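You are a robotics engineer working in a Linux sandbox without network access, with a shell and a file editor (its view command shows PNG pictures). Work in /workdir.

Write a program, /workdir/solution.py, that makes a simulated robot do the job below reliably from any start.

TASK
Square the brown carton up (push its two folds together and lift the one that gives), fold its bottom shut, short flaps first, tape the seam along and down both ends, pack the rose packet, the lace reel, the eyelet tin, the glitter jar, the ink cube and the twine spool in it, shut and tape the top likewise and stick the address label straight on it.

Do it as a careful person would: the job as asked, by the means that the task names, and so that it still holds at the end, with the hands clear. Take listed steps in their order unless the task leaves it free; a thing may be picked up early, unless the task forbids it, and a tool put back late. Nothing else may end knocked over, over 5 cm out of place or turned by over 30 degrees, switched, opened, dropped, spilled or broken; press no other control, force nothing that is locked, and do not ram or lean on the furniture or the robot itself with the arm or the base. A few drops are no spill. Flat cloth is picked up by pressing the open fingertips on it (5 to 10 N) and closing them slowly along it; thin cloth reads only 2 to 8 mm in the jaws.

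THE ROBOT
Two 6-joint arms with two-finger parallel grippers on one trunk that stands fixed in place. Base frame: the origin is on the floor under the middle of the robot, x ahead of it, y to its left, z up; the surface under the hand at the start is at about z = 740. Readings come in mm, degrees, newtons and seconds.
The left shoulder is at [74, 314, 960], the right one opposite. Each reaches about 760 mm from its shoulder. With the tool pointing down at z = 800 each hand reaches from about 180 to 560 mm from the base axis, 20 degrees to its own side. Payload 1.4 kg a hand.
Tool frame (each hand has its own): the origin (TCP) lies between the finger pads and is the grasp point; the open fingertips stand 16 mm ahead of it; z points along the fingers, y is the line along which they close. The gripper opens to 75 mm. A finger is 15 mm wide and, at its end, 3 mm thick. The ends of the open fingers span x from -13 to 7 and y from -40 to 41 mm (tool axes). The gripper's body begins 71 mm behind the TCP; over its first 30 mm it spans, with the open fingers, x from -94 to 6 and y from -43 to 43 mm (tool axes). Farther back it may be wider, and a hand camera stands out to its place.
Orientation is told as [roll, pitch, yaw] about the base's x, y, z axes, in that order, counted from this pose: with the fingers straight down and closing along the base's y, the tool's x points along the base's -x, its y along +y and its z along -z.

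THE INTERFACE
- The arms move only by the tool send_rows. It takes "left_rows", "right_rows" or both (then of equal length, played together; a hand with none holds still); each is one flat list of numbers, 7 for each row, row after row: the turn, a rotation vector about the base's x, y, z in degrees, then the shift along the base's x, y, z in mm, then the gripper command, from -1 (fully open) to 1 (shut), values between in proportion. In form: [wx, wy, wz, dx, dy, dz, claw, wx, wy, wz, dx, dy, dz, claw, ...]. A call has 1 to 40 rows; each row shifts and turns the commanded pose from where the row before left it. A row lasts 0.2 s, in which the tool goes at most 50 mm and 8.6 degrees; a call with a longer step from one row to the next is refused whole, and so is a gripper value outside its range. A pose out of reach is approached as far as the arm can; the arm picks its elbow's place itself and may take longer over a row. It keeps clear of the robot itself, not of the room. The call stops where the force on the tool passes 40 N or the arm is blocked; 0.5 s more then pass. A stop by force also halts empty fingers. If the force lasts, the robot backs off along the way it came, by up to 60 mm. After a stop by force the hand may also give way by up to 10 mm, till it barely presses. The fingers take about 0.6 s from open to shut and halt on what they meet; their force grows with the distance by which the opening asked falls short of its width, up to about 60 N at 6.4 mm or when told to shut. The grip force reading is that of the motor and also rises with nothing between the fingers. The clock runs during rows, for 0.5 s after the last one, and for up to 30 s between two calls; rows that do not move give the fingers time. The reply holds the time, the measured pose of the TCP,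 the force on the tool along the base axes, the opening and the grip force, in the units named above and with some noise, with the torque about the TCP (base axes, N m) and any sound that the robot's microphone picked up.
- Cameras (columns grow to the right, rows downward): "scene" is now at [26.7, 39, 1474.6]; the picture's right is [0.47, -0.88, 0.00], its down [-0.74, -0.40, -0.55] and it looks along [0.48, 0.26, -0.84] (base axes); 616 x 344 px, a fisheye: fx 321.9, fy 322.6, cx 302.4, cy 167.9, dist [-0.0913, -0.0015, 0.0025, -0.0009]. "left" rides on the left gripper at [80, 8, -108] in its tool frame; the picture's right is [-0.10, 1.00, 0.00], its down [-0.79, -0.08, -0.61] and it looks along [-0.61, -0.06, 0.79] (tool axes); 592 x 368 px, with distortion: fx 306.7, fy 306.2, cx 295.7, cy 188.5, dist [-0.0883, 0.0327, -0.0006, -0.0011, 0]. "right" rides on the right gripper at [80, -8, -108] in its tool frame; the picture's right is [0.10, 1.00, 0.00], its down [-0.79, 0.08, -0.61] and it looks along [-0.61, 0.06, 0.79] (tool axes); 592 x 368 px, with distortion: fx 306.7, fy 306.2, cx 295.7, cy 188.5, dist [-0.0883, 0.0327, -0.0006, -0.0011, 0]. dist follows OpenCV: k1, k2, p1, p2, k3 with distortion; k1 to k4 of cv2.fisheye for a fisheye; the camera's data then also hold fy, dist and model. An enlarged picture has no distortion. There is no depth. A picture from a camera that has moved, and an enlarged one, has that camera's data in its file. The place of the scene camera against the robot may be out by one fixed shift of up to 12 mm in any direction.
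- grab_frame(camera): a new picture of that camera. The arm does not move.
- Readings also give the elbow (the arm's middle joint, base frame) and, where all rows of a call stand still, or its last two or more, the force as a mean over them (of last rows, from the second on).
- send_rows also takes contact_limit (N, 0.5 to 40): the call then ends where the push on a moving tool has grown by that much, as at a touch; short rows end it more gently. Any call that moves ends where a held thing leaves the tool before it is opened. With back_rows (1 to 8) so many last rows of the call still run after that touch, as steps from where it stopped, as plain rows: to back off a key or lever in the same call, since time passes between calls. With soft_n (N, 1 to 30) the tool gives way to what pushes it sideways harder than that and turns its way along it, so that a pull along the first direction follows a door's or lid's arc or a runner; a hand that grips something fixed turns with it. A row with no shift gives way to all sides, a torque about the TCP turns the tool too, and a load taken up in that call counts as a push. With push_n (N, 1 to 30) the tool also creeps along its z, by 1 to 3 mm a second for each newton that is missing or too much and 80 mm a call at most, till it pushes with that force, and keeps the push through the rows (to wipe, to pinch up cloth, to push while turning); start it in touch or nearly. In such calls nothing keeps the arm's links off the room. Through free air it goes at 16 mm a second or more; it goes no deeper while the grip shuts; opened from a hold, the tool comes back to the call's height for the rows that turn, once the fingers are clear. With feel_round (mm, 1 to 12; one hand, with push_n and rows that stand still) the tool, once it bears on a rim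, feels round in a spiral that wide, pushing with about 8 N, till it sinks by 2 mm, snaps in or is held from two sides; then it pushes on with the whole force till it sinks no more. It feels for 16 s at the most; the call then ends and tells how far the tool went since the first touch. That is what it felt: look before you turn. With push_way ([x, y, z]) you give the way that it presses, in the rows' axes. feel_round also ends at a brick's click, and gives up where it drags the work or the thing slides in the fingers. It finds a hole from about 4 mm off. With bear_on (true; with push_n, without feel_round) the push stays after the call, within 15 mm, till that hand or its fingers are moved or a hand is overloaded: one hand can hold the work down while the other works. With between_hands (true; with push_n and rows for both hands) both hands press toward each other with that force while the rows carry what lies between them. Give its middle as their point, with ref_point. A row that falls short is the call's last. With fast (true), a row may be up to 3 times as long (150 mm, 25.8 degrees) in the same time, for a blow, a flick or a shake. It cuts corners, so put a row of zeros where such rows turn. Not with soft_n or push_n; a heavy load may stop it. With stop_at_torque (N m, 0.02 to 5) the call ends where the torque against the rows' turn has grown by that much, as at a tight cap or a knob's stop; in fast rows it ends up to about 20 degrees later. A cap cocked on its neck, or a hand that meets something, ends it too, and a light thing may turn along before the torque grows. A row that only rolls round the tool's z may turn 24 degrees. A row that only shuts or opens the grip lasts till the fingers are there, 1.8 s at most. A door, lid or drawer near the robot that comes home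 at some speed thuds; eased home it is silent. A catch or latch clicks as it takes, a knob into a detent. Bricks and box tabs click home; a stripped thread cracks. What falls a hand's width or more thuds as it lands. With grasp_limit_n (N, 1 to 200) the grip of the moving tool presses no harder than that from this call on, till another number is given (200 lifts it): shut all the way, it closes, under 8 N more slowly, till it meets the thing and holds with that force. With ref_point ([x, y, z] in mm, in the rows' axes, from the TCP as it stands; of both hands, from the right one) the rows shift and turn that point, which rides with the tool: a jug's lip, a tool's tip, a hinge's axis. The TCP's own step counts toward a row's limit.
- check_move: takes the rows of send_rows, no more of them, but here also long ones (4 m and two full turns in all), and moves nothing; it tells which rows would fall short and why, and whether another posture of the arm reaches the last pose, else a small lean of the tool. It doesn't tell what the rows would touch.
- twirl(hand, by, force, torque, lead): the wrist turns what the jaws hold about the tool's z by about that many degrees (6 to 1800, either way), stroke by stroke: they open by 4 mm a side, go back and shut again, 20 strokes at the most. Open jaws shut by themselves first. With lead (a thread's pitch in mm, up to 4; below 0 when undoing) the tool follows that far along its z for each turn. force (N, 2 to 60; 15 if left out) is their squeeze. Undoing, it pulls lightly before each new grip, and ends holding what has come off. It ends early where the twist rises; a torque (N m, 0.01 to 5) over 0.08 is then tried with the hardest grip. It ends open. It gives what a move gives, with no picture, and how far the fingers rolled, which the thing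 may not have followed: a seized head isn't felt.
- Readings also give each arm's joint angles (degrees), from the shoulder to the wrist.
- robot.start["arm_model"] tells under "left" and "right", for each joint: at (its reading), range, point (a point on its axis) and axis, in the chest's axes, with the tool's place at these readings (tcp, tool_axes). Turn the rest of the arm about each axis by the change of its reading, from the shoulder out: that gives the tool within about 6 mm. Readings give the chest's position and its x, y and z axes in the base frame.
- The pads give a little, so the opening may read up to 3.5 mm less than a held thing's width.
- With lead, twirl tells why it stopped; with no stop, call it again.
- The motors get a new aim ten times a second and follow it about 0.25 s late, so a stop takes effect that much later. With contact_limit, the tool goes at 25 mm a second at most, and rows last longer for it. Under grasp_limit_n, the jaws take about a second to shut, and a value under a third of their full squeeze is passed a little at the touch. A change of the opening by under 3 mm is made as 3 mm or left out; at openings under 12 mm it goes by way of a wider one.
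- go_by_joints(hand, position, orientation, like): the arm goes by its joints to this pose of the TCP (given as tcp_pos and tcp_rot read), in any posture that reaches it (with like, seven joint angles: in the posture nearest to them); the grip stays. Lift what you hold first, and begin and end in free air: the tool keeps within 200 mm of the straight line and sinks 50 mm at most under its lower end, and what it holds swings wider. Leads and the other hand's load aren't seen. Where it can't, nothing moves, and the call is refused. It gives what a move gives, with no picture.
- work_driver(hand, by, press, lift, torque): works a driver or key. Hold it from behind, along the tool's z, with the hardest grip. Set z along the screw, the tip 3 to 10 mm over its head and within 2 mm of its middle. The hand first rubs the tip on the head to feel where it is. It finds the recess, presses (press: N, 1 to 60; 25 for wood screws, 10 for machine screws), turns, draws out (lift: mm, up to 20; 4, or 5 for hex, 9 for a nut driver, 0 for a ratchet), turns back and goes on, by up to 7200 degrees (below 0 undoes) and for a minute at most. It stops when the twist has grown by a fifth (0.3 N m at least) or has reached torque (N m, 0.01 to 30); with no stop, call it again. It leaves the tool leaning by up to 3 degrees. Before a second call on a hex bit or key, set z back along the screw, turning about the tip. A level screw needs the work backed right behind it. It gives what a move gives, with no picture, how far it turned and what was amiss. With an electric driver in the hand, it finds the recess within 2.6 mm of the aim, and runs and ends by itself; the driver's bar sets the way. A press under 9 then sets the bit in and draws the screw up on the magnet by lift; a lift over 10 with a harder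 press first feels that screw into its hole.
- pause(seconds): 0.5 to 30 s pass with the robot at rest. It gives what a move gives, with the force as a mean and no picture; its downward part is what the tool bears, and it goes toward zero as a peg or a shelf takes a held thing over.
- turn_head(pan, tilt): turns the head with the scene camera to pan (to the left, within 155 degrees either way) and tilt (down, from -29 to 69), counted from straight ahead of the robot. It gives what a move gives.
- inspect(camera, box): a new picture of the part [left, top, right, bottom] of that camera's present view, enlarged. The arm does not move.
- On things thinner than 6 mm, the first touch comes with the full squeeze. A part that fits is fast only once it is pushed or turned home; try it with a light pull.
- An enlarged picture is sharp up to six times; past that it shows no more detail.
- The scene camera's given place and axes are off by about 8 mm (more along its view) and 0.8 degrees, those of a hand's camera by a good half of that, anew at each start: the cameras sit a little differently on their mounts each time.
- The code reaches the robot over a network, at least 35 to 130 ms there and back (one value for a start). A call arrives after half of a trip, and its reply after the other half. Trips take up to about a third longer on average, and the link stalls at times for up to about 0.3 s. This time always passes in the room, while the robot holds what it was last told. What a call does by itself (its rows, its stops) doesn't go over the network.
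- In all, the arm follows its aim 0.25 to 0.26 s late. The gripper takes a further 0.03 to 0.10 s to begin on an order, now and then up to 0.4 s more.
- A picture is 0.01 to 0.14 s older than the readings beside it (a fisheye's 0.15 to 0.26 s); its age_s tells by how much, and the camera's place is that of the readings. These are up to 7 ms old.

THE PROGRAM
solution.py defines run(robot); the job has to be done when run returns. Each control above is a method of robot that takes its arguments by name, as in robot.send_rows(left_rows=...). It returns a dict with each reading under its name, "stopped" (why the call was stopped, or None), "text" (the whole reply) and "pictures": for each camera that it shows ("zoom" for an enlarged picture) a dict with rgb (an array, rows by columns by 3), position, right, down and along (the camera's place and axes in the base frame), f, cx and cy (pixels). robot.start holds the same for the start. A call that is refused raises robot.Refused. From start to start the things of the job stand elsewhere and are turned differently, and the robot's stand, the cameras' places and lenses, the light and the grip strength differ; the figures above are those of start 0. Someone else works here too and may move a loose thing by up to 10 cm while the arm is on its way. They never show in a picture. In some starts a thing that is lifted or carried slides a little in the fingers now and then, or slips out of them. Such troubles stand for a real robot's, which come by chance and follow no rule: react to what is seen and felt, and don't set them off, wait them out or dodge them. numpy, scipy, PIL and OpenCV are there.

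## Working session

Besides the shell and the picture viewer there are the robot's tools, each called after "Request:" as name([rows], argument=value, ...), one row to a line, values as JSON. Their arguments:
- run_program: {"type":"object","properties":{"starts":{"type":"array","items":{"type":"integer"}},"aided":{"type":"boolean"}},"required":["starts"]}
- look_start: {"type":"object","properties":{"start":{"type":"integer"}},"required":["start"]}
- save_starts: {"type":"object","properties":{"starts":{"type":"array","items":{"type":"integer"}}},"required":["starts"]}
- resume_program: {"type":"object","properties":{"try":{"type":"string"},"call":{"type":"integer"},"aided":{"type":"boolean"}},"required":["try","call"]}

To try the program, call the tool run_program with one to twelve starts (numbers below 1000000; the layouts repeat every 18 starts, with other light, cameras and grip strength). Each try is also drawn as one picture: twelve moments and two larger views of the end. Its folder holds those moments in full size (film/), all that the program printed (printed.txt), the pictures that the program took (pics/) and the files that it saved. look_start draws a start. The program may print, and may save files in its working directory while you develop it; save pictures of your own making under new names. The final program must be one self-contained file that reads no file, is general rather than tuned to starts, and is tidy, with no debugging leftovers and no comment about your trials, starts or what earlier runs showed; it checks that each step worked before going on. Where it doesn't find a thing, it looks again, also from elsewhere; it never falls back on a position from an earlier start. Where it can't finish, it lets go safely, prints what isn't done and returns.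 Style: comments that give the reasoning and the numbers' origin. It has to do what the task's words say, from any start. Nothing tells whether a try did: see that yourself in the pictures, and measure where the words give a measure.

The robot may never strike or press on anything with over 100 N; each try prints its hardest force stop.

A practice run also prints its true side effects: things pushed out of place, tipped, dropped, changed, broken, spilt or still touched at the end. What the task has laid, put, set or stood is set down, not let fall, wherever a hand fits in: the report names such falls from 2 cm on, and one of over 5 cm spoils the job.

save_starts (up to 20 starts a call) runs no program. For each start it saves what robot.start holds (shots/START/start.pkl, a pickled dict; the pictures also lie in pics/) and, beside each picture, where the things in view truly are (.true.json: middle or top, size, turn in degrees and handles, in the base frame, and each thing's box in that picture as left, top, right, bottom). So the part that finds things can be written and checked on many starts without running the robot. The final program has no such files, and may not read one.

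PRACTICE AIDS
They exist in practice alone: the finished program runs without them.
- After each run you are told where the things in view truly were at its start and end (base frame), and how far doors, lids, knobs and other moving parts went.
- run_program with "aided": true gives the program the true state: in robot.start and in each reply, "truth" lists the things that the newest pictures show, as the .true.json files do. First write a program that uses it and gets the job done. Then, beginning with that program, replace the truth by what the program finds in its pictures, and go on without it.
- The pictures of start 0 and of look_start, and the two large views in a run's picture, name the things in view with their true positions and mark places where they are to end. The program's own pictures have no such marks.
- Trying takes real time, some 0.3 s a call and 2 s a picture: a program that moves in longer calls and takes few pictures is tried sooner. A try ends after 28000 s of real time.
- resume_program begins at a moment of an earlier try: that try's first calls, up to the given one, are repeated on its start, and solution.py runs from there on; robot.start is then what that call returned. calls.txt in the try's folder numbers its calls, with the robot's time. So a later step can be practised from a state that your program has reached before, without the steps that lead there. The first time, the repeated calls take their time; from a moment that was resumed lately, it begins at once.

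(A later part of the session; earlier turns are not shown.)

```bash
cd /workdir; cat src/04_view* src/05_carton* src/06_eyes*
```

```text
# ------------------------------------------------------------------------------- pictures

def sample(image, pixels):
    flat = np.clip(pixels.reshape(-1, 2), -9999, 9999).astype(np.float32)
    padded = np.resize(flat, (1 + len(flat) // 1000, 1000, 2))       # remap wants a small grid
    values = cv2.remap(image, padded, None, cv2.INTER_LINEAR, borderMode=cv2.BORDER_REPLICATE)
    return values.reshape(-1, *image.shape[2:])[:len(flat)].reshape(pixels.shape[:-1] + image.shape[2:])


def hue(rgb):
    """Logarithms of red to green and of green to blue, which shade leaves alone, and of green."""
    logs = np.log(rgb.astype(np.float32) + 4)
    return np.concatenate([logs[..., :2] - logs[..., 1:], logs[..., 1:2]], -1)


def fit(residuals, values, spreads, scale, start=None, rounds=3):
    """Robust Gauss-Newton.  Values are drawn to `start` (or zero) as their spreads allow."""
    start = np.zeros(len(values)) if start is None else start
    for _ in range(rounds):
        r = residuals(values)
        slopes = np.array([(residuals(values + 1e-3 * nudge) - r) / 1e-3
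                           for nudge in np.diag(spreads)]).T
        weights = 1 / (1 + (r / scale)**2)**2 / scale**2
        values = values - spreads * np.linalg.solve(
            slopes.T @ (slopes * weights[:, None]) + np.eye(len(values)),
            slopes.T @ (weights * r) + (values - start) / spreads)
    return values


class View:
    """A picture with its camera's lens and pose (axes: right, down, along)."""

    def __init__(self, picture):
        self.rgb = np.asarray(picture["rgb"])
        self.position = vec(*picture["position"])
        u, _, v = np.linalg.svd(np.c_[picture["right"], picture["down"], picture["along"]])
        self.axes = u @ v
        self.focal = vec(picture["f"], picture.get("fy", picture["f"]))
        self.middle = vec(picture["cx"], picture["cy"])
        self.fisheye = picture.get("model") == "fisheye"
        self.bends = np.array(picture.get("dist", [0] * 5), float)
        self.size = vec(*self.rgb.shape[1::-1])

    def moved(self, rotation, shift):
        """The same picture after the camera's pose has been put through a rigid motion."""
        view = copy.copy(self)
        view.position, view.axes = rotation @ self.position + shift, rotation @ self.axes
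        return view

    def nudged(self, values):
        """The same picture with the camera shifted, and turned where it stands."""
        view = copy.copy(self)
        view.position, view.axes = self.position + values[:3], spin(values[3:]) @ self.axes
        return view

    def pixels(self, points):
        local = (points - self.position) @ self.axes
        depth = np.maximum(local[..., 2], 0.4 * norm(local))   # keeps far-out points off the picture
        x, y, k = local[..., 0] / depth, local[..., 1] / depth, self.bends
        r2 = x * x + y * y
        if self.fisheye:
            t = np.arctan(np.sqrt(r2))
            gain = t * np.polyval([k[3], k[2], k[1], k[0], 1], t * t) / (np.sqrt(r2) + 1e-12)
            x, y = x * gain, y * gain
        else:
            gain = np.polyval([k[4], k[1], k[0], 1], r2)
            x, y = (x * gain + 2 * k[2] * x * y + k[3] * (r2 + 2 * x * x),
                    y * gain + 2 * k[3] * x * y + k[2] * (r2 + 2 * y * y))
        return np.stack([x, y], -1) * self.focal + self.middle

    def rays(self, pixels):
        points = ((np.asarray(pixels, float) - self.middle) / self.focal).reshape(-1, 1, 2)
        if self.fisheye:
            points = cv2.fisheye.undistortPoints(points, np.eye(3), self.bends)
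        elif self.bends.any():
            points = cv2.undistortPointsIter(points, np.eye(3), self.bends, None, None, (3, 20, 1e-7))
        return unit(np.c_[points.reshape(-1, 2), np.ones(len(points))] @ self.axes.T)

    def shows(self, points, border=5):
        pixels = self.pixels(points)
        ahead = unit(points - self.position) @ self.axes[:, 2] > 0.45
        return ahead & ((pixels > border) & (pixels < self.size - 1 - border)).all(-1)


# ----------------------------------------------------------------------------- the carton

# Measured in pictures: inner length and width, the board, the walls' heights and the flaps.
LENGTH, WIDTH, BOARD = 240.0, 170.0, 3.5
LONG_WALL, SHORT_WALL, FLAP = 101.0, 94.0, 86.5
FLAP_SLIT = 3.0                       # each flap ends this far short of the corners


class Carton:
    """The carton as twelve plates.

    Lying, its place is the middle of the wall that it lies on, with u from the left fold to
    the right one and the bottom flaps at -v.  Standing, its place is its middle, u along it.
    `corner` is the angle between the walls at the left fold, `short` and `long` are how far
    the upper flaps are folded in; the lower ones are open or shut.
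    """

    def __init__(self, place, lying=False, corner=90.0, shut_below=False, short=(0, 0), long=(0, 0)):
        self.place, self.lying, self.corner, self.shut_below = place, lying, corner, shut_below
        self.short, self.long = tuple(short), tuple(long)

    def but(self, **changes):
        other = copy.copy(self)
        vars(other).update(changes)
        return other

    def varied(self, values):
        """Changed in x, y, yaw, the corner, the two short flaps and the two long ones."""
        return self.but(place=self.place.moved(values), corner=self.corner + values[3],
                        short=tuple(self.short + values[4:6]), long=tuple(self.long + values[6:8]))

    @property
    def middle(self):
        """Height of the middle of the standing carton's walls."""
        return TABLE + LONG_WALL / 2 + (BOARD / 2 if self.shut_below else FLAP)

    @property
    def rim(self):
        """Height of the hinges of the upper long flaps."""
        return self.middle + LONG_WALL / 2

    @property
    def top(self):
        return self.rim + BOARD / 2

    def plates(self):
        u, v = self.place.u, self.place.v
        if self.lying:
            tube, side = -v, u * cos(self.corner) + EZ * sin(self.corner)
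            first = self.place(-LENGTH / 2, 0, TABLE + BOARD)
        else:
            tube, side = EZ, u * cos(self.corner) + v * sin(self.corner)
            first = self.place(0, 0, self.middle) - u * LENGTH / 2 - side * WIDTH / 2
        corners = first + np.cumsum([ZERO, u * LENGTH, side * WIDTH, -u * LENGTH], 0)
        plates = []
        for i, folded in enumerate((self.long[0], self.short[1], self.long[1], self.short[0])):
            edge = corners[(i + 1) % 4] - corners[i]
            along, height = unit(edge), (LONG_WALL, SHORT_WALL)[i % 2]
            outward = np.cross(along, tube)
            centre = corners[i] + edge / 2 + outward * BOARD / 2
            plates.append(Block(centre, np.c_[along, tube, outward], (norm(edge) / 2, height / 2, BOARD / 2)))
            for end, angle in ((1, folded), (-1, 90 * self.shut_below)):
                way = end * tube * cos(angle) - outward * sin(angle)
                plates.append(Block(centre + end * tube * height / 2 + way * FLAP / 2,
                                    np.c_[along, way, np.cross(along, way)],
                                    (norm(edge) / 2 - FLAP_SLIT, FLAP / 2, BOARD / 2)))
        return plates


def on_plates(plates, rows):
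    """Rows of plate number, point, tangent and normal, taken from the plates' frames to the base's."""
    numbers = rows[:, 0].astype(int)
    axes = np.array([plate.axes for plate in plates])[numbers]
    points, tangents, normals = np.einsum("nij,nkj->kni", axes, rows[:, 1:].reshape(-1, 3, 3))
    return points + np.array([plate.centre for plate in plates])[numbers], tangents, normals


# -------------------------------------------------------------------------------- cameras

HEAD = dict(pan=-4, tilt=60)          # the fisheye then takes in the whole table
CARTON_TINT = vec(0.39, 0.17)         # of the board, less that of the table in the same picture
TIP_CORNERS = vec((5.7, -39.6, 0), (5.7, 39.6, 0))     # of the open fingers, on the camera's side


def flat_outline(eye=vec(0, 0, 5000)):
    """Points (u, v, z) round the flat carton as seen from `eye`, and their outward normals."""
    fold = WIDTH - LENGTH / 2                           # where the two upper walls meet
    far, long, short = LENGTH / 2 + WIDTH, LONG_WALL / 2 + FLAP, SHORT_WALL / 2 + FLAP
    low, high = TABLE + 2 * BOARD, TABLE + 13.5         # the layers gape by 2 degrees
    left, right = -LENGTH / 2 + FLAP_SLIT, far - FLAP_SLIT
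    lines = [((-LENGTH / 2, -42, low), (-LENGTH / 2, 42, low), -EX), ((far, -45, high), (far, 45, high), EX)]
    for s in (-1, 1):
        lines += [((fold + 8, s * long, high), (right - 5, s * long, high), s * EY),
                  ((right, s * 58, high), (right, s * (long - 5), high), EX),
                  ((left, s * 55, low), (left, s * (short - 5), low), -EX),
                  ((left, s * short, low), (fold - 8, s * short, high), s * EY)]
    points, normals = [], []
    for a, b, normal in lines:
        for point in np.linspace(a, b, int(norm(vec(*a) - b) / 8))[1:]:
            # On the left half the long flap below sticks out, unless the short one hides it.
            below = vec(point[0], normal[1] * long, TABLE + BOARD)
            spread = [(p - eye) @ normal / (eye[2] - p[2]) for p in (point, below)]
            points.append(below if normal[1] and point[0] < fold and spread[1] > spread[0] else point)
            normals.append(normal)
    return np.array(points), np.array(normals)


def outline_misses(view, place, edges):
    """Pixels by which the model's outline misses the edges that were found."""
    outline, found, across = edges
    return ((view.pixels(place.centre + outline @ place.axes.T) - found) * across).sum(1)


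def across_edges(view, points, tangents, normals):
    """Where model edge points fall in a picture, and the outward direction there."""
    pixels = view.pixels(points)
    along = unit(view.pixels(points + tangents) - pixels + 1e-9)
    across = along[:, ::-1] * vec(-1, 1)
    outward = ((view.pixels(points + normals) - pixels) * across).sum(1)
    return pixels, across * np.where(outward < 0, -1, 1)[:, None]


def profiles(image, pixels, across, steps):
    """The image along short lines across edges, each the mean of three such lines."""
    lines = pixels[:, None] + steps[:, None] * across[:, None]
    along = (across[:, ::-1] * vec(-1, 1))[:, None]
    return sum(sample(image, lines + k * along) for k in (-1.5, 0, 1.5)) / 3


def steepest(slopes, steps, reach):
    """Offset and height of the highest peak of each row, favouring those near the middle."""
    best = np.clip(np.argmax(slopes * np.exp(-(steps / reach)**2 / 2), 1), 1, len(steps) - 2)
    a, b, c = (slopes[np.arange(len(best)), best + k] for k in (-1, 0, 1))
    part = np.clip((a - c) / (2 * np.minimum(a - 2 * b + c, -1e-6)), -1, 1)
    return steps[best] + part * (steps[1] - steps[0]), b


class Cameras:
    """Takes pictures and puts them in their true places; finds those places to begin with."""

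    def __init__(self, rig):
        self.rig = rig
        self.errors = {name: np.zeros(6) for name in ("scene", "left", "right")}   # shift, turn
        self.table_hues = {}
        self.latest = {}              # each camera's last whole picture, for aiming zooms

    def take(self, arm=None, around=None):
        """A picture from the scene camera or a hand's, enlarged round some points if given."""
        name, robot = arm.name if arm else "scene", self.rig.robot
        if around is None or arm or name not in self.latest:
            self.latest[name] = self.register(robot.grab_frame(camera=name)["pictures"][name], arm)
        whole = self.corrected(self.latest[name])
        if around is None:
            return whole
        pixels = whole.pixels(np.array(around))
        low = np.clip(pixels.min(0), 0, whole.size - 30)
        high = np.clip(pixels.max(0), low + 29, whole.size - 1)
        box = [int(side) for side in (*low, *high)]
        return self.corrected(self.register(robot.inspect(camera=name, box=box)["pictures"]["zoom"], arm))

    def register(self, picture, arm):
        view = View(picture)
        view.camera, view.arm = arm.name if arm else "scene", arm
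        view.as_read = view.position, view.axes
        if arm:
            view.reading, view.load = arm.reading, arm.load
            view.tool = arm.chain(arm.reading, as_read=True)[:2]
        return view

    def corrected(self, view):
        view, error = copy.copy(view), self.errors[view.camera]
        position, axes = view.as_read
        if view.arm is None:
            view.position, view.axes = position + error[:3], spin(error[3:]) @ axes
        else:
            arm, (read_tip, read_axes) = view.arm, view.tool
            tip, tool = arm.chain(view.reading + arm.error(view.load))[:2]
            view.position = tip + tool @ (read_axes.T @ (position - read_tip) + error[:3])
            view.axes = tool @ spin(error[3:]) @ read_axes.T @ axes
        return view

    def learn_table(self, views, points):
        """The table is the greenest thing that many of these points on it show."""
        hues = np.concatenate([hue(sample(view.rgb, view.pixels(points[view.shows(points)]))) for view in views])
        self.table_hues[views[0].camera] = np.median(hues[hues[:, 0] < np.percentile(hues[:, 0], 25) + 0.06], 0)

    def hues(self, view, rgb):
        """Hues in which the table is zero, so that a camera's colour cast and gain drop out."""
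        return hue(rgb) - self.table_hues[view.camera]

    def is_table(self, view, rgb):
        return norm(self.hues(view, rgb)[..., :2]) < 0.12

    def is_board(self, view, rgb):
        return norm(self.hues(view, rgb)[..., :2] - CARTON_TINT) < 0.2

    def plan_view(self, view, xs, ys, z=TABLE):
        """The picture laid out on a level plane: rows follow xs, columns ys."""
        points = grid(xs, ys, [z])[:, :, 0]
        return sample(view.rgb, view.pixels(points)) * view.shows(points, 1)[..., None]

    def find_flat_carton(self):
        """Slides and turns a rectangle over the board-coloured part of the table."""
        view = self.take()
        xs, ys = np.arange(0, 900, 4.0), np.arange(-800, 700, 4.0)
        if "scene" not in self.table_hues:
            spots = grid(np.arange(300, 620, 10), np.arange(-500, 360, 10), [TABLE])
            self.learn_table([view], spots.reshape(-1, 3))
        board = self.is_board(view, self.plan_view(view, xs, ys, TABLE + 8))
        cells = grid(np.arange(-280, 281, 4), np.arange(-280, 281, 4))
        half = vec(LENGTH + WIDTH, LONG_WALL + 2 * FLAP) / 2
        best = (0, None)
        for yaw in range(-178, 0, 2):                   # the bottom flaps face the robot
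            beyond = (np.abs(cells @ Place(ZERO, yaw).axes[:2, :2]) - half).max(-1)
            pattern = np.select([beyond < 0, beyond < 25], [1, -1]) / (beyond < 0).sum()
            scores = cv2.filter2D(board.astype(np.float32), -1, pattern.astype(np.float32),
                                  borderType=cv2.BORDER_CONSTANT)
            i, j = np.unravel_index(scores.argmax(), scores.shape)
            if scores[i, j] > best[0]:
                best = scores[i, j], Place(vec(xs[i], ys[j], 0) - heading(yaw) * WIDTH / 2, yaw)
        if best[0] < 0.6:
            raise Trouble("no flat carton is to be seen")
        return best[1]

    def flat_edges(self, view, place, reach):
        """Outline points of the flat carton, the pixels where they show, and the normals there."""
        outline, normals = flat_outline((view.position - place.centre) @ place.axes)
        points, normals = place.centre + outline @ place.axes.T, normals @ place.axes.T
        pixels, across = across_edges(view, points, np.cross(normals, EZ), normals)
        steps = np.arange(-reach - 2, reach + 2.1, 0.5)
        colours = profiles(view.rgb.astype(np.float32), pixels, across, steps)
        brown = colours[..., 0] - np.exp(self.table_hues[view.camera][0]) * colours[..., 1]
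        offsets, _ = steepest(-gaussian_filter1d(brown, 2, order=1), steps, reach)
        found = pixels + offsets[:, None] * across
        sides = profiles(view.rgb.astype(np.float32), found, across, vec(-4, 7))
        good = (view.shows(points, 10) & (np.abs(offsets) < reach)
                & self.is_board(view, sides[:, 0]) & self.is_table(view, sides[:, 1]))
        return outline[good], found[good], across[good]

    def viewpoints(self, arm, place, count):
        """Postures, as unlike as can be, in which a hand's camera sees much of the flat carton."""
        lens = self.register(self.rig.robot.start["pictures"][arm.name], None)
        start_tip, start_axes = read_pose(self.rig.robot.start, arm)
        start_tip = start_tip + TIP_AHEAD * start_axes[:, 2]
        outline, normals = flat_outline()
        outline = place.centre + outline @ place.axes.T
        random = np.random.default_rng(1)
        postures = random.uniform((-20, -20, 40, -10, 35, -105), (85, 70, 150, 80, 145, 105), (20000, 6))
        tips, axes = arm.chain(postures)[:2]
        near = (axes[:, 2, 2] < -0.4) & (tips[:, 2] < 1020) & (tips[:, 0] > 220) & (tips[:, 2] > 840)
        postures, tips, axes = postures[near], tips[near], axes[near]
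        usable = []
        for i in np.flatnonzero(self.rig.gap(arm, postures, FULL_OPEN) > 25):
            rotation = axes[i] @ start_axes.T
            view = lens.moved(rotation, tips[i] - rotation @ start_tip)
            seen = (view.shows(outline, 25) & (view.pixels(outline)[:, 1] < 175)    # above the fingers
                    & (norm(outline - view.position) < 520))
            if min((seen & (np.abs(normals[:, k]) > 0.5)).sum() for k in (0, 1)) >= 16:
                usable.append(postures[i])
        if len(usable) < count:
            raise Trouble(f"the {arm.name} hand's camera gets no view of the carton")
        usable, weights = np.array(usable), vec(1, 1, 1, 1, 1, 0.6)
        chosen, tour = [usable.mean(0)], [arm.joints]
        while len(chosen) <= count:
            apart = norm((usable[:, None] - chosen) * weights).min(1)
            chosen.append(usable[apart.argmax()])
        chosen = chosen[1:]
        while chosen:
            tour.append(chosen.pop(int(np.argmin(norm((chosen - tour[-1]) * weights)))))
        return tour[1:]

    def trace_flat(self, view, place):
        """The flat carton's edges in a view whose pose is still some degrees out; None if lost."""
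        outline, normals = flat_outline()
        points, normals = place.centre + outline @ place.axes.T, normals @ place.axes.T
        pixels, across = across_edges(view, points, np.cross(normals, EZ), normals)
        board = np.pad(self.is_board(view, view.rgb), 1).astype(np.float32)
        table = np.pad(self.is_table(view, view.rgb), 1).astype(np.float32)
        shifts = grid(np.arange(-90, 91, 3), np.arange(-90, 91, 3)).reshape(-1, 1, 2)
        scores = (sample(board, pixels - 9 * across + shifts) * sample(table, pixels + 9 * across + shifts)).sum(1)
        right, down = np.degrees(shifts[np.argmax(scores - norm(shifts[:, 0]) / 30), 0] / view.focal)
        view = view.nudged(np.r_[ZERO, view.axes @ vec(down, -right, 0)])
        values = np.zeros(6)
        for reach in (28, 20, 12, 6, 3, 3):
            edges = self.flat_edges(view.nudged(values), place, reach)
            if len(edges[0]) < 15:
                return None
            values = fit(lambda v: outline_misses(view.nudged(v), place, edges), values,
                         vec(25, 25, 25, 5, 5, 5), reach / 3, rounds=2)
        return edges if np.median(np.abs(outline_misses(view.nudged(values), place, edges))) < 0.5 else None

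    def fingertip_pixels(self, views):
        """The open fingers' topmost points; only the fingers are dark in most of a hand's views."""
        grey = np.percentile([view.rgb.mean(2) for view in views], 75, axis=0).astype(np.float32)
        found = []
        for expected in self.tip_pixels(views[0]):
            window = expected + grid(*[np.arange(-25, 25, 0.125)] * 2)[..., ::-1]
            patch = sample(grey, window)
            dark = patch < (np.percentile(patch, 5) + np.median(patch[:80])) / 2
            parts = cv2.connectedComponents(dark.astype(np.uint8))[1]
            finger = window[parts == np.bincount(parts[-1], dark[-1]).argmax()]
            top = finger[:, 1].min()
            found.append((finger[finger[:, 1] < top + 1, 0].mean(), top))
        return np.array(found)

    def tip_pixels(self, view):
        tip, tool = view.arm.chain(view.reading + view.arm.error(view.load))[:2]
        return self.corrected(view).pixels(tip + TIP_CORNERS @ tool.T)

    def calibrate(self, views, place):
        """Fits the flat carton's place and all errors of arms and cameras to its outline.

        The carton's known size and the table's height fix the scale and the level, and the
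        two shoulders fix the rest.  Spreads are the errors that the robot's description gives.
        """
        def apply(values):
            self.errors["scene"] = values[3:9]
            lean, chest = spin(vec(*values[9:11], 0)), vec(0, 0, 960)
            for arm, own in zip(self.rig.arms, values[12:].reshape(2, 3, 6)):
                arm.trunk = lean, chest - lean @ chest + values[11] * EZ
                arm.offsets, self.errors[arm.name], arm.sag = own[0], own[1], SAG + own[2]
            return place.moved(values)

        def misses(values):
            at = apply(values)
            return np.concatenate([outline_misses(self.corrected(view), at, edges) for view, edges in traced]
                                  + [(self.tip_pixels(view) - found).ravel() for view, found in tips] * 12)

        traced = [(view, self.trace_flat(self.corrected(view), place)) for view in views]
        traced = [(view, edges) for view, edges in traced if edges]
        for camera, least in (("scene", 1), ("left", 6), ("right", 6)):
            if sum(view.camera == camera for view, _ in traced) < least:
                raise Trouble(f"the {camera} camera does not make out the flat carton")
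        by_hand = [[view for view in views if view.arm is arm] for arm in self.rig.arms]
        tips = [(own[0], self.fingertip_pixels(own)) for own in by_hand]
        per_arm = [2] * 6 + [2] * 3 + [0.3] * 3 + [0.001, 0.02, 0.02, 0.06, 0.1, 0.001]
        spreads = vec(30, 30, 6, 9, 9, 9, 0.8, 0.8, 0.8, 0.5, 1, 4, *per_arm, *per_arm)
        values = np.zeros(len(spreads))
        for scale in (20, 5, 2, 1.5):
            values = fit(misses, values, spreads, scale, rounds=2)
        if np.median(np.abs(misses(values))) > 0.7:
            raise Trouble("the cameras' pictures of the flat carton do not agree")
        return apply(values)
```

```bash
cd /workdir; cat src/07_things* src/08_setup*
```

```text
# --------------------------------------------------------------------------- loose things

# Colours as Cameras.hues gives them (the table is zero): the mean, and how far from it counts.
WHITE = vec((0.17, -0.12, 0.55), (0.12, 0.12, 0.28))
PALE = vec((0.19, -0.11, 0.20), (0.12, 0.11, 0.70))
TEAL = vec((-0.30, -0.09, -0.10), (0.20, 0.14, 0.80))
PINK = vec((0.55, -0.29, 0.08), (0.18, 0.14, 0.45))
GOLD = vec((0.45, 0.65, -0.25), (0.25, 0.33, 0.70))
PURPLE = vec((0.57, -0.80, -0.60), (0.33, 0.40, 1.00))
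WOOD = vec((0.41, 0.25, 0.07), (0.14, 0.15, 0.40))
RED = vec((1.25, -0.08, -0.90), (0.42, 0.25, 0.90))
BOARD_COLOUR = vec((0.42, 0.21, -0.50), (0.20, 0.19, 3.00))
BLACK = vec((0.20, -0.15, -1.50), (0.25, 0.20, 0.75))


class Patch:
    """A level disc (size: radius) or rectangle (size: half sides) of one colour on a thing."""

    def __init__(self, colour, height, size, centre=(0, 0), hole=None):
        self.colour, self.height, self.size, self.centre, self.hole = colour, height, size, centre, hole
        self.radius = norm(vec(*centre)) + norm(np.atleast_1d(size))

    def pattern(self, cells, cell):
        """Weights that score 1 where the patch has its colour and a 4 mm rim round it has not."""
        def beyond(size):
            return norm(cells - self.centre) - size if np.isscalar(size) else (np.abs(cells - self.centre) - size).max(-1)

        outward = beyond(self.size)
        if self.hole is not None:
            outward = np.maximum(outward, -beyond(self.hole))
        inside = np.clip(0.5 - outward / cell, 0, 1)
        rim = np.clip(0.5 - (outward - 4) / cell, 0, 1) - inside
        inside *= 0.1 + np.exp(np.minimum(outward, 0) / 4)        # the edge tells most about the place
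        return (inside / inside.sum() - rim / rim.sum()).astype(np.float32)


class Thing:
    """Something to be found and handled.

    It looks the same when turned by `symmetry` (0 if round).  A match has to score `least`,
    which is about two thirds of what it scores in plain view.
    """

    def __init__(self, name, size, symmetry, least, patches):
        self.name, self.size, self.symmetry = name, vec(*size), symmetry
        self.least, self.patches = least, patches
        self.radius = norm(self.size[:2]) / 2 if symmetry else size[0] / 2
        self.height = size[2]
        self.place = None

    def blocks(self, place=None):
        """A box round it, or two crossed ones for a round thing."""
        place, half = place or self.place, self.size / 2
        if self.symmetry:
            return [Block(place(0, 0, TABLE + half[2]), place.axes, half)]
        return [Block(place(0, 0, TABLE + half[2]), turn(EZ, yaw), half * (0.95, 0.5, 1)) for yaw in (0, 60, 120)]


class Gun(Thing):
    """The tape gun on its side.  Its frame: the handle's middle, u toward the roller."""

    def blocks(self, place=None):
        place = place or self.place
        parts = ((3, 0, 65, 13), (127, 28, 50, 50), (205, -16, 42, 32), (52, 38, 18, 28))
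        return [Block(place(u, v, TABLE + 29), place.axes, (a, b, 29)) for u, v, a, b in parts]


def things_of_the_job():
    """Sizes and marks as measured in pictures."""
    return (
        Thing("rose packet", (85, 52, 34), 180, 0.45,
              [Patch(WHITE, 34, (37, 21)), Patch(TEAL, 34, (42.5, 26), hole=(37, 21))]),
        Thing("lace reel", (54, 54, 26), 0, 0.57, [Patch(WHITE, 26, 17.5), Patch(PINK, 26, 27, hole=17.5)]),
        Thing("eyelet tin", (52, 52, 26), 0, 0.6, [Patch(PALE, 26, 25.5)]),
        Thing("ink cube", (50, 50, 24), 90, 0.28, [Patch(PURPLE, 24, (25, 25)), Patch(PURPLE, 2, (25, 25))]),
        Thing("glitter jar", (45, 45, 39), 0, 0.52, [Patch(WHITE, 40, 16), Patch(GOLD, 40, 22.5, hole=16)]),
        Thing("twine spool", (46, 46, 38), 0, 0.65, [Patch(WOOD, 38, 23)]),
        Gun("tape gun", (307, 125, 58), 360, 0.45,
            [Patch(RED, 57, 36, (127, 27.5)), Patch(BLACK, 55, 12.5, (233, -33)), Patch(RED, 42, (62, 12), (3, 0))]),
        Thing("address label", (114, 76, 75), 180, 0.55, [Patch(WHITE, 75, (57, 38))]))


class Terrain:
    """Where the table ends and where it holds things that are none of the job's."""

    XS, YS, CELL = np.arange(120, 880, 4), np.arange(-860, 620, 4), 4
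    HEIGHT = TABLE + 62               # of the stapler, the tallest of those near the work

    def __init__(self, eyes, survey, known):
        points = grid(self.XS, self.YS, [TABLE])[:, :, 0]
        bare = eyes.is_table(survey, eyes.plan_view(survey, self.XS, self.YS)).astype(np.uint8)
        table = np.zeros_like(bare)
        cv2.fillConvexPoly(table, cv2.convexHull(cv2.findNonZero(cv2.morphologyEx(bare, cv2.MORPH_OPEN, np.ones((7, 7))))), 1)
        for block in known:
            grown = Block(block.centre, block.axes, block.half + 8)
            bare |= np.isfinite(grown.entry(survey.position, points - survey.position))
        others = cv2.morphologyEx((1 - bare) & (table | (points[..., 0] > 620)), cv2.MORPH_OPEN, np.ones((4, 4)))
        self.to_edge, self.to_others = (self.CELL * (cv2.distanceTransform(free, cv2.DIST_L2, 5) - 0.5)
                                        for free in (table, 1 - others))
        self.near_edge = float(points[:, np.abs(self.YS + 50) < 200][table[:, np.abs(self.YS + 50) < 200] > 0, 0].min())

    def read(self, distances, points):
        return sample(distances, (points[..., 1::-1] - (self.YS[0], self.XS[0])) / self.CELL)

    def distance(self, points):
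        return np.hypot(np.maximum(self.read(self.to_others, points), 0), np.maximum(points[..., 2] - self.HEIGHT, 0))


class Eyes(Cameras):
    """Finds things in pictures."""

    def likeness(self, view, rgb, colour):
        return 1 / (1 + (((self.hues(view, rgb) - colour[0]) / colour[1])**2).sum(-1)**3).astype(np.float32)

    def match(self, view, thing, centre, reach, cell, yaws, base=TABLE, taken=()):
        """Lays each patch's plane out flat and slides the patch over it: best score and place."""
        span = int(max(patch.radius for patch in thing.patches) / cell) + int(6 / cell)
        ticks = [np.arange(-n - span, n + span + 1) * cell for n in (np.ones(2) * reach / cell).astype(int)]
        xs, ys = centre[0] + ticks[0], centre[1] + ticks[1]
        cells = grid(*[np.arange(-span, span + 1) * cell] * 2)
        letters = np.ones((1 + 2 * int(1.6 / cell),) * 2)         # closing wipes out the print
        maps = [cv2.morphologyEx(self.likeness(view, self.plan_view(view, xs, ys, base + patch.height), patch.colour),
                                 cv2.MORPH_CLOSE, letters) for patch in thing.patches]
        spots = grid(xs[span:-span], ys[span:-span], [TABLE])[:, :, 0]
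        free = np.ones(spots.shape[:2], bool)
        for block in taken:
            free &= block.distance(spots) > 10
        best = (-1, None)
        for yaw in yaws:
            own = cells @ Place(ZERO, yaw).axes[:2, :2]
            scores = free * np.mean([cv2.matchTemplate(image, patch.pattern(own, cell), cv2.TM_CCORR)
                                     for image, patch in zip(maps, thing.patches)], 0)
            if scores.max() > best[0]:
                best = scores.max(), Place(spots[np.unravel_index(scores.argmax(), free.shape)], yaw)
        return best

    def find(self, view, thing, centre, reach, yaws=None, base=TABLE, taken=()):
        """A thing's place within `reach` of a point, coarsely and then finely; None if not there."""
        size = max(patch.radius for patch in thing.patches)
        step = 200 / size if thing.symmetry else 0                # degrees that move its rim 3.5 mm
        low, high = yaws or (0, thing.symmetry)
        place = self.match(view, thing, centre, reach, 2, np.arange(low, high + 0.1, step or 1), base, taken)[1]
        for reach, cell, part in ((5, 1, 0.33), (2, 0.5, 0.1)):
            turns = np.unique(place.yaw + step * part * np.arange(-3, 4))
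            score, place = self.match(view, thing, place.centre, reach, cell, turns, base)
        self.score = score
        return place if score > thing.least else None

    def contour(self, view, carton):
        """The carton's outline in a view: plate numbers, points in the plates' frames, and for each
        the way along the edge and the way out.  Only points that nothing hides or backs are kept."""
        plates, rows = carton.plates(), []
        for number, plate in enumerate(plates):
            eye = (view.position - plate.centre) @ plate.axes
            for along, out, side, face in itertools.product((0, 1), (0, 1), (-1, 1), (-1, 1)):
                if along != out and (eye[out] * side > plate.half[out]) != (eye[2] * face > plate.half[2]):
                    count = int(plate.half[along] / 4)
                    points = np.zeros((count, 3)) + plate.half * (side * np.eye(3)[out] + face * EZ)
                    points[:, along] = np.linspace(4 - plate.half[along], plate.half[along] - 4, count)
                    rows += [np.r_[number, point, np.eye(3)[along], side * np.eye(3)[out] + face * EZ] for point in points]
        rows = np.array(rows)
        points, tangents, normals = on_plates(plates, rows)
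        pixels, across = across_edges(view, points, tangents, 0.3 * normals)
        rays = view.rays(pixels + 2 * across)
        clear = np.isinf([plate.entry(view.position, view.rays(pixels + k * across)) for plate in plates for k in (2, 7)]).all(0)
        for arm in self.rig.arms:
            centres, radii = arm.balls(arm.joints)
            clear &= (norm(np.cross(rays[:, None], centres - view.position)) > radii + 6).all(1)
        return rows[clear & view.shows(points, 8)]

    def fit_carton(self, view, carton, loose, reach):
        """Shifts, turns and bends the carton's model onto its outline; None if it will not fit."""
        board = cv2.GaussianBlur(self.likeness(view, cv2.GaussianBlur(view.rgb, (0, 0), 0.8), BOARD_COLOUR), (0, 0), 0.8)

        def outline(model, rows):
            points, tangents, normals = on_plates(model.plates(), rows)
            return across_edges(view, points, tangents, 0.3 * normals)

        rows = self.contour(view, carton)
        points, across = on_plates(carton.plates(), rows)[0], outline(carton, rows)[1]
        shifts = grid(*[np.arange(-reach, reach + 1, 5)] * 2, [0]).reshape(-1, 1, 3)
        best = (-1, None)
        for twist in np.arange(-1, 1.01, 0.2) * min(reach / 2, 30):
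            pixels = view.pixels(carton.place.centre + (points - carton.place.centre) @ turn(EZ, twist).T + shifts)
            scores = (sample(board, pixels - 7 * across) * (1 - sample(board, pixels + 7 * across))).sum(1)
            if scores.max() > best[0]:
                best = scores.max(), carton.but(place=carton.place.moved((*shifts[scores.argmax(), 0, :2], twist)))
        carton, values = best[1], np.zeros(8)
        spreads = vec(15, 15, 5, *[15 if name in loose else 1 for name in ("corner", "short", "short", "long", "long")])
        for pixel_reach in (25, 16, 9, 5, 3):
            rows = self.contour(view, carton.varied(values))
            pixels, across = outline(carton.varied(values), rows)
            steps = np.arange(-pixel_reach - 2, pixel_reach + 2.1, 0.5)
            offsets, heights = steepest(-np.gradient(profiles(board, pixels, across, steps), 0.5, axis=1), steps, pixel_reach)
            good = (heights > 0.12) & (np.abs(offsets) < pixel_reach)
            if good.sum() < 20:
                return None
            found = (pixels + offsets[:, None] * across)[good]
            values = fit(lambda v: ((view.pixels(on_plates(carton.varied(v).plates(), rows[good])[0]) - found) * across[good]).sum(1),
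                         values, spreads, pixel_reach / 2.5, rounds=2)
        self.score, self.seen = good.mean(), (view, pixels, good)
        return carton.varied(values) if good.mean() > 0.6 else None

    def survey(self, low=(170, -820), high=(830, 570)):
        """Enlarged scene pictures of a part of the table, joined as if seen straight down."""
        counts = np.ceil(np.subtract(high, low) / 380).astype(int)
        xs, ys = (np.linspace(a, b, n + 1) for a, b, n in zip(low, high, counts))
        return self.stitch([self.take(around=grid(xs[i:i + 2] + (-15, 15), ys[j:j + 2] + (-15, 15), [TABLE]).reshape(-1, 3))
                            for i in range(counts[0]) for j in range(counts[1])], low, high)

    def stitch(self, tiles, low, high, cell=0.7):
        xs, ys = np.arange(low[0], high[0] + 90, cell), np.arange(low[1] - 60, high[1] + 60, cell)
        rgb = 0
        for view in [self.corrected(self.latest["scene"])] + tiles:
            plan = self.plan_view(view, xs, ys)
            rgb = np.where(plan.any(-1, keepdims=True), plan, rgb)
        x, y, z = view.position
        joined = View(dict(rgb=rgb, position=view.position, right=EY, down=EX, along=-EZ, f=(z - TABLE) / cell,
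                           cx=(y - ys[0]) / cell, cy=(x - xs[0]) / cell))
        joined.camera = "scene"
        return joined


# ---------------------------------------------------------------------------- getting ready

class Setup:
    """What the robot knows of the table, and how it comes to know it."""

    def __init__(self, robot):
        self.rig = Rig(robot)
        self.eyes = Eyes(self.rig)
        self.left, self.right = self.rig.arms
        *self.items, self.gun, self.label = things_of_the_job()
        self.carton = None

    def note(self, thing, place):
        """Remembers where a thing lies, or with None that it has left the table."""
        thing.place = place
        self.rig.obstacles[thing.name] = thing.blocks() if place else []

    def note_carton(self, carton):
        self.carton = carton
        self.rig.obstacles["carton"] = carton.plates()

    def calibrate(self):
        """Both hands look at the flat carton from many postures; that shows their errors."""
        rig, eyes = self.rig, self.eyes
        rig.park()
        rig.read(rig.robot.turn_head(**HEAD))
        eyes.latest.clear()
        rig.obstacles["back"] = [Block(vec(900, 0, 900), np.eye(3), (340, 900, 300))]
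        place = eyes.find_flat_carton()
        halves = [[place(u + a, b, TABLE) for a in (-135, 135) for b in (-165, 165)] for u in (-15, 185)]
        views = [eyes.take(around=half) for half in halves]
        outline, normals = flat_outline()
        beside = place.centre + ((outline + 25 * normals) * (1, 1, 0) + TABLE * EZ) @ place.axes.T
        for arm in rig.arms:
            for joints in eyes.viewpoints(arm, place, 15):
                try:
                    rig.travel(arm, Aim(*arm.chain(joints)[:2]), FULL_OPEN)
                except Trouble:
                    continue                                    # one view less does no harm
                views.append(eyes.take(arm))
            rig.park(arm)
            eyes.learn_table([view for view in views if view.arm is arm], beside)
        if place.off(eyes.find_flat_carton())[0] > 8:
            raise Trouble("the carton was moved while the cameras looked at it")
        self.views = views
        self.note_carton(Carton(eyes.calibrate(views, place), lying=True, corner=2))
        for arm in rig.arms:
            rig.forget_aim(arm, told=arm.told)

    def survey(self):
        """Finds everything on the table."""
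        rig, eyes = self.rig, self.eyes
        rig.park()
        view = self.view = eyes.survey()
        known = self.carton.plates()
        searches = [(self.gun, vec(390, -500, 0), (220, 260), (-45, 55)), (self.label, vec(650, -280, 0), (190, 240), None)]
        for thing, centre, reach, yaws in searches + [(item, vec(470, 70, 0), (290, 420), None) for item in self.items]:
            self.note(thing, eyes.find(view, thing, centre, reach, yaws, taken=known))
            if thing.place is None:
                raise Trouble(f"the {thing.name} is not to be seen")
            if thing is not self.label:
                known += thing.blocks()
        rig.terrain = Terrain(eyes, view, known)
        # The instruction card leans back from about 70 mm behind the label's middle.
        rig.obstacles["back"] = [Block(vec(self.label.place.centre[0] + 255, 0, 880), np.eye(3), (200, 900, 140))]
```

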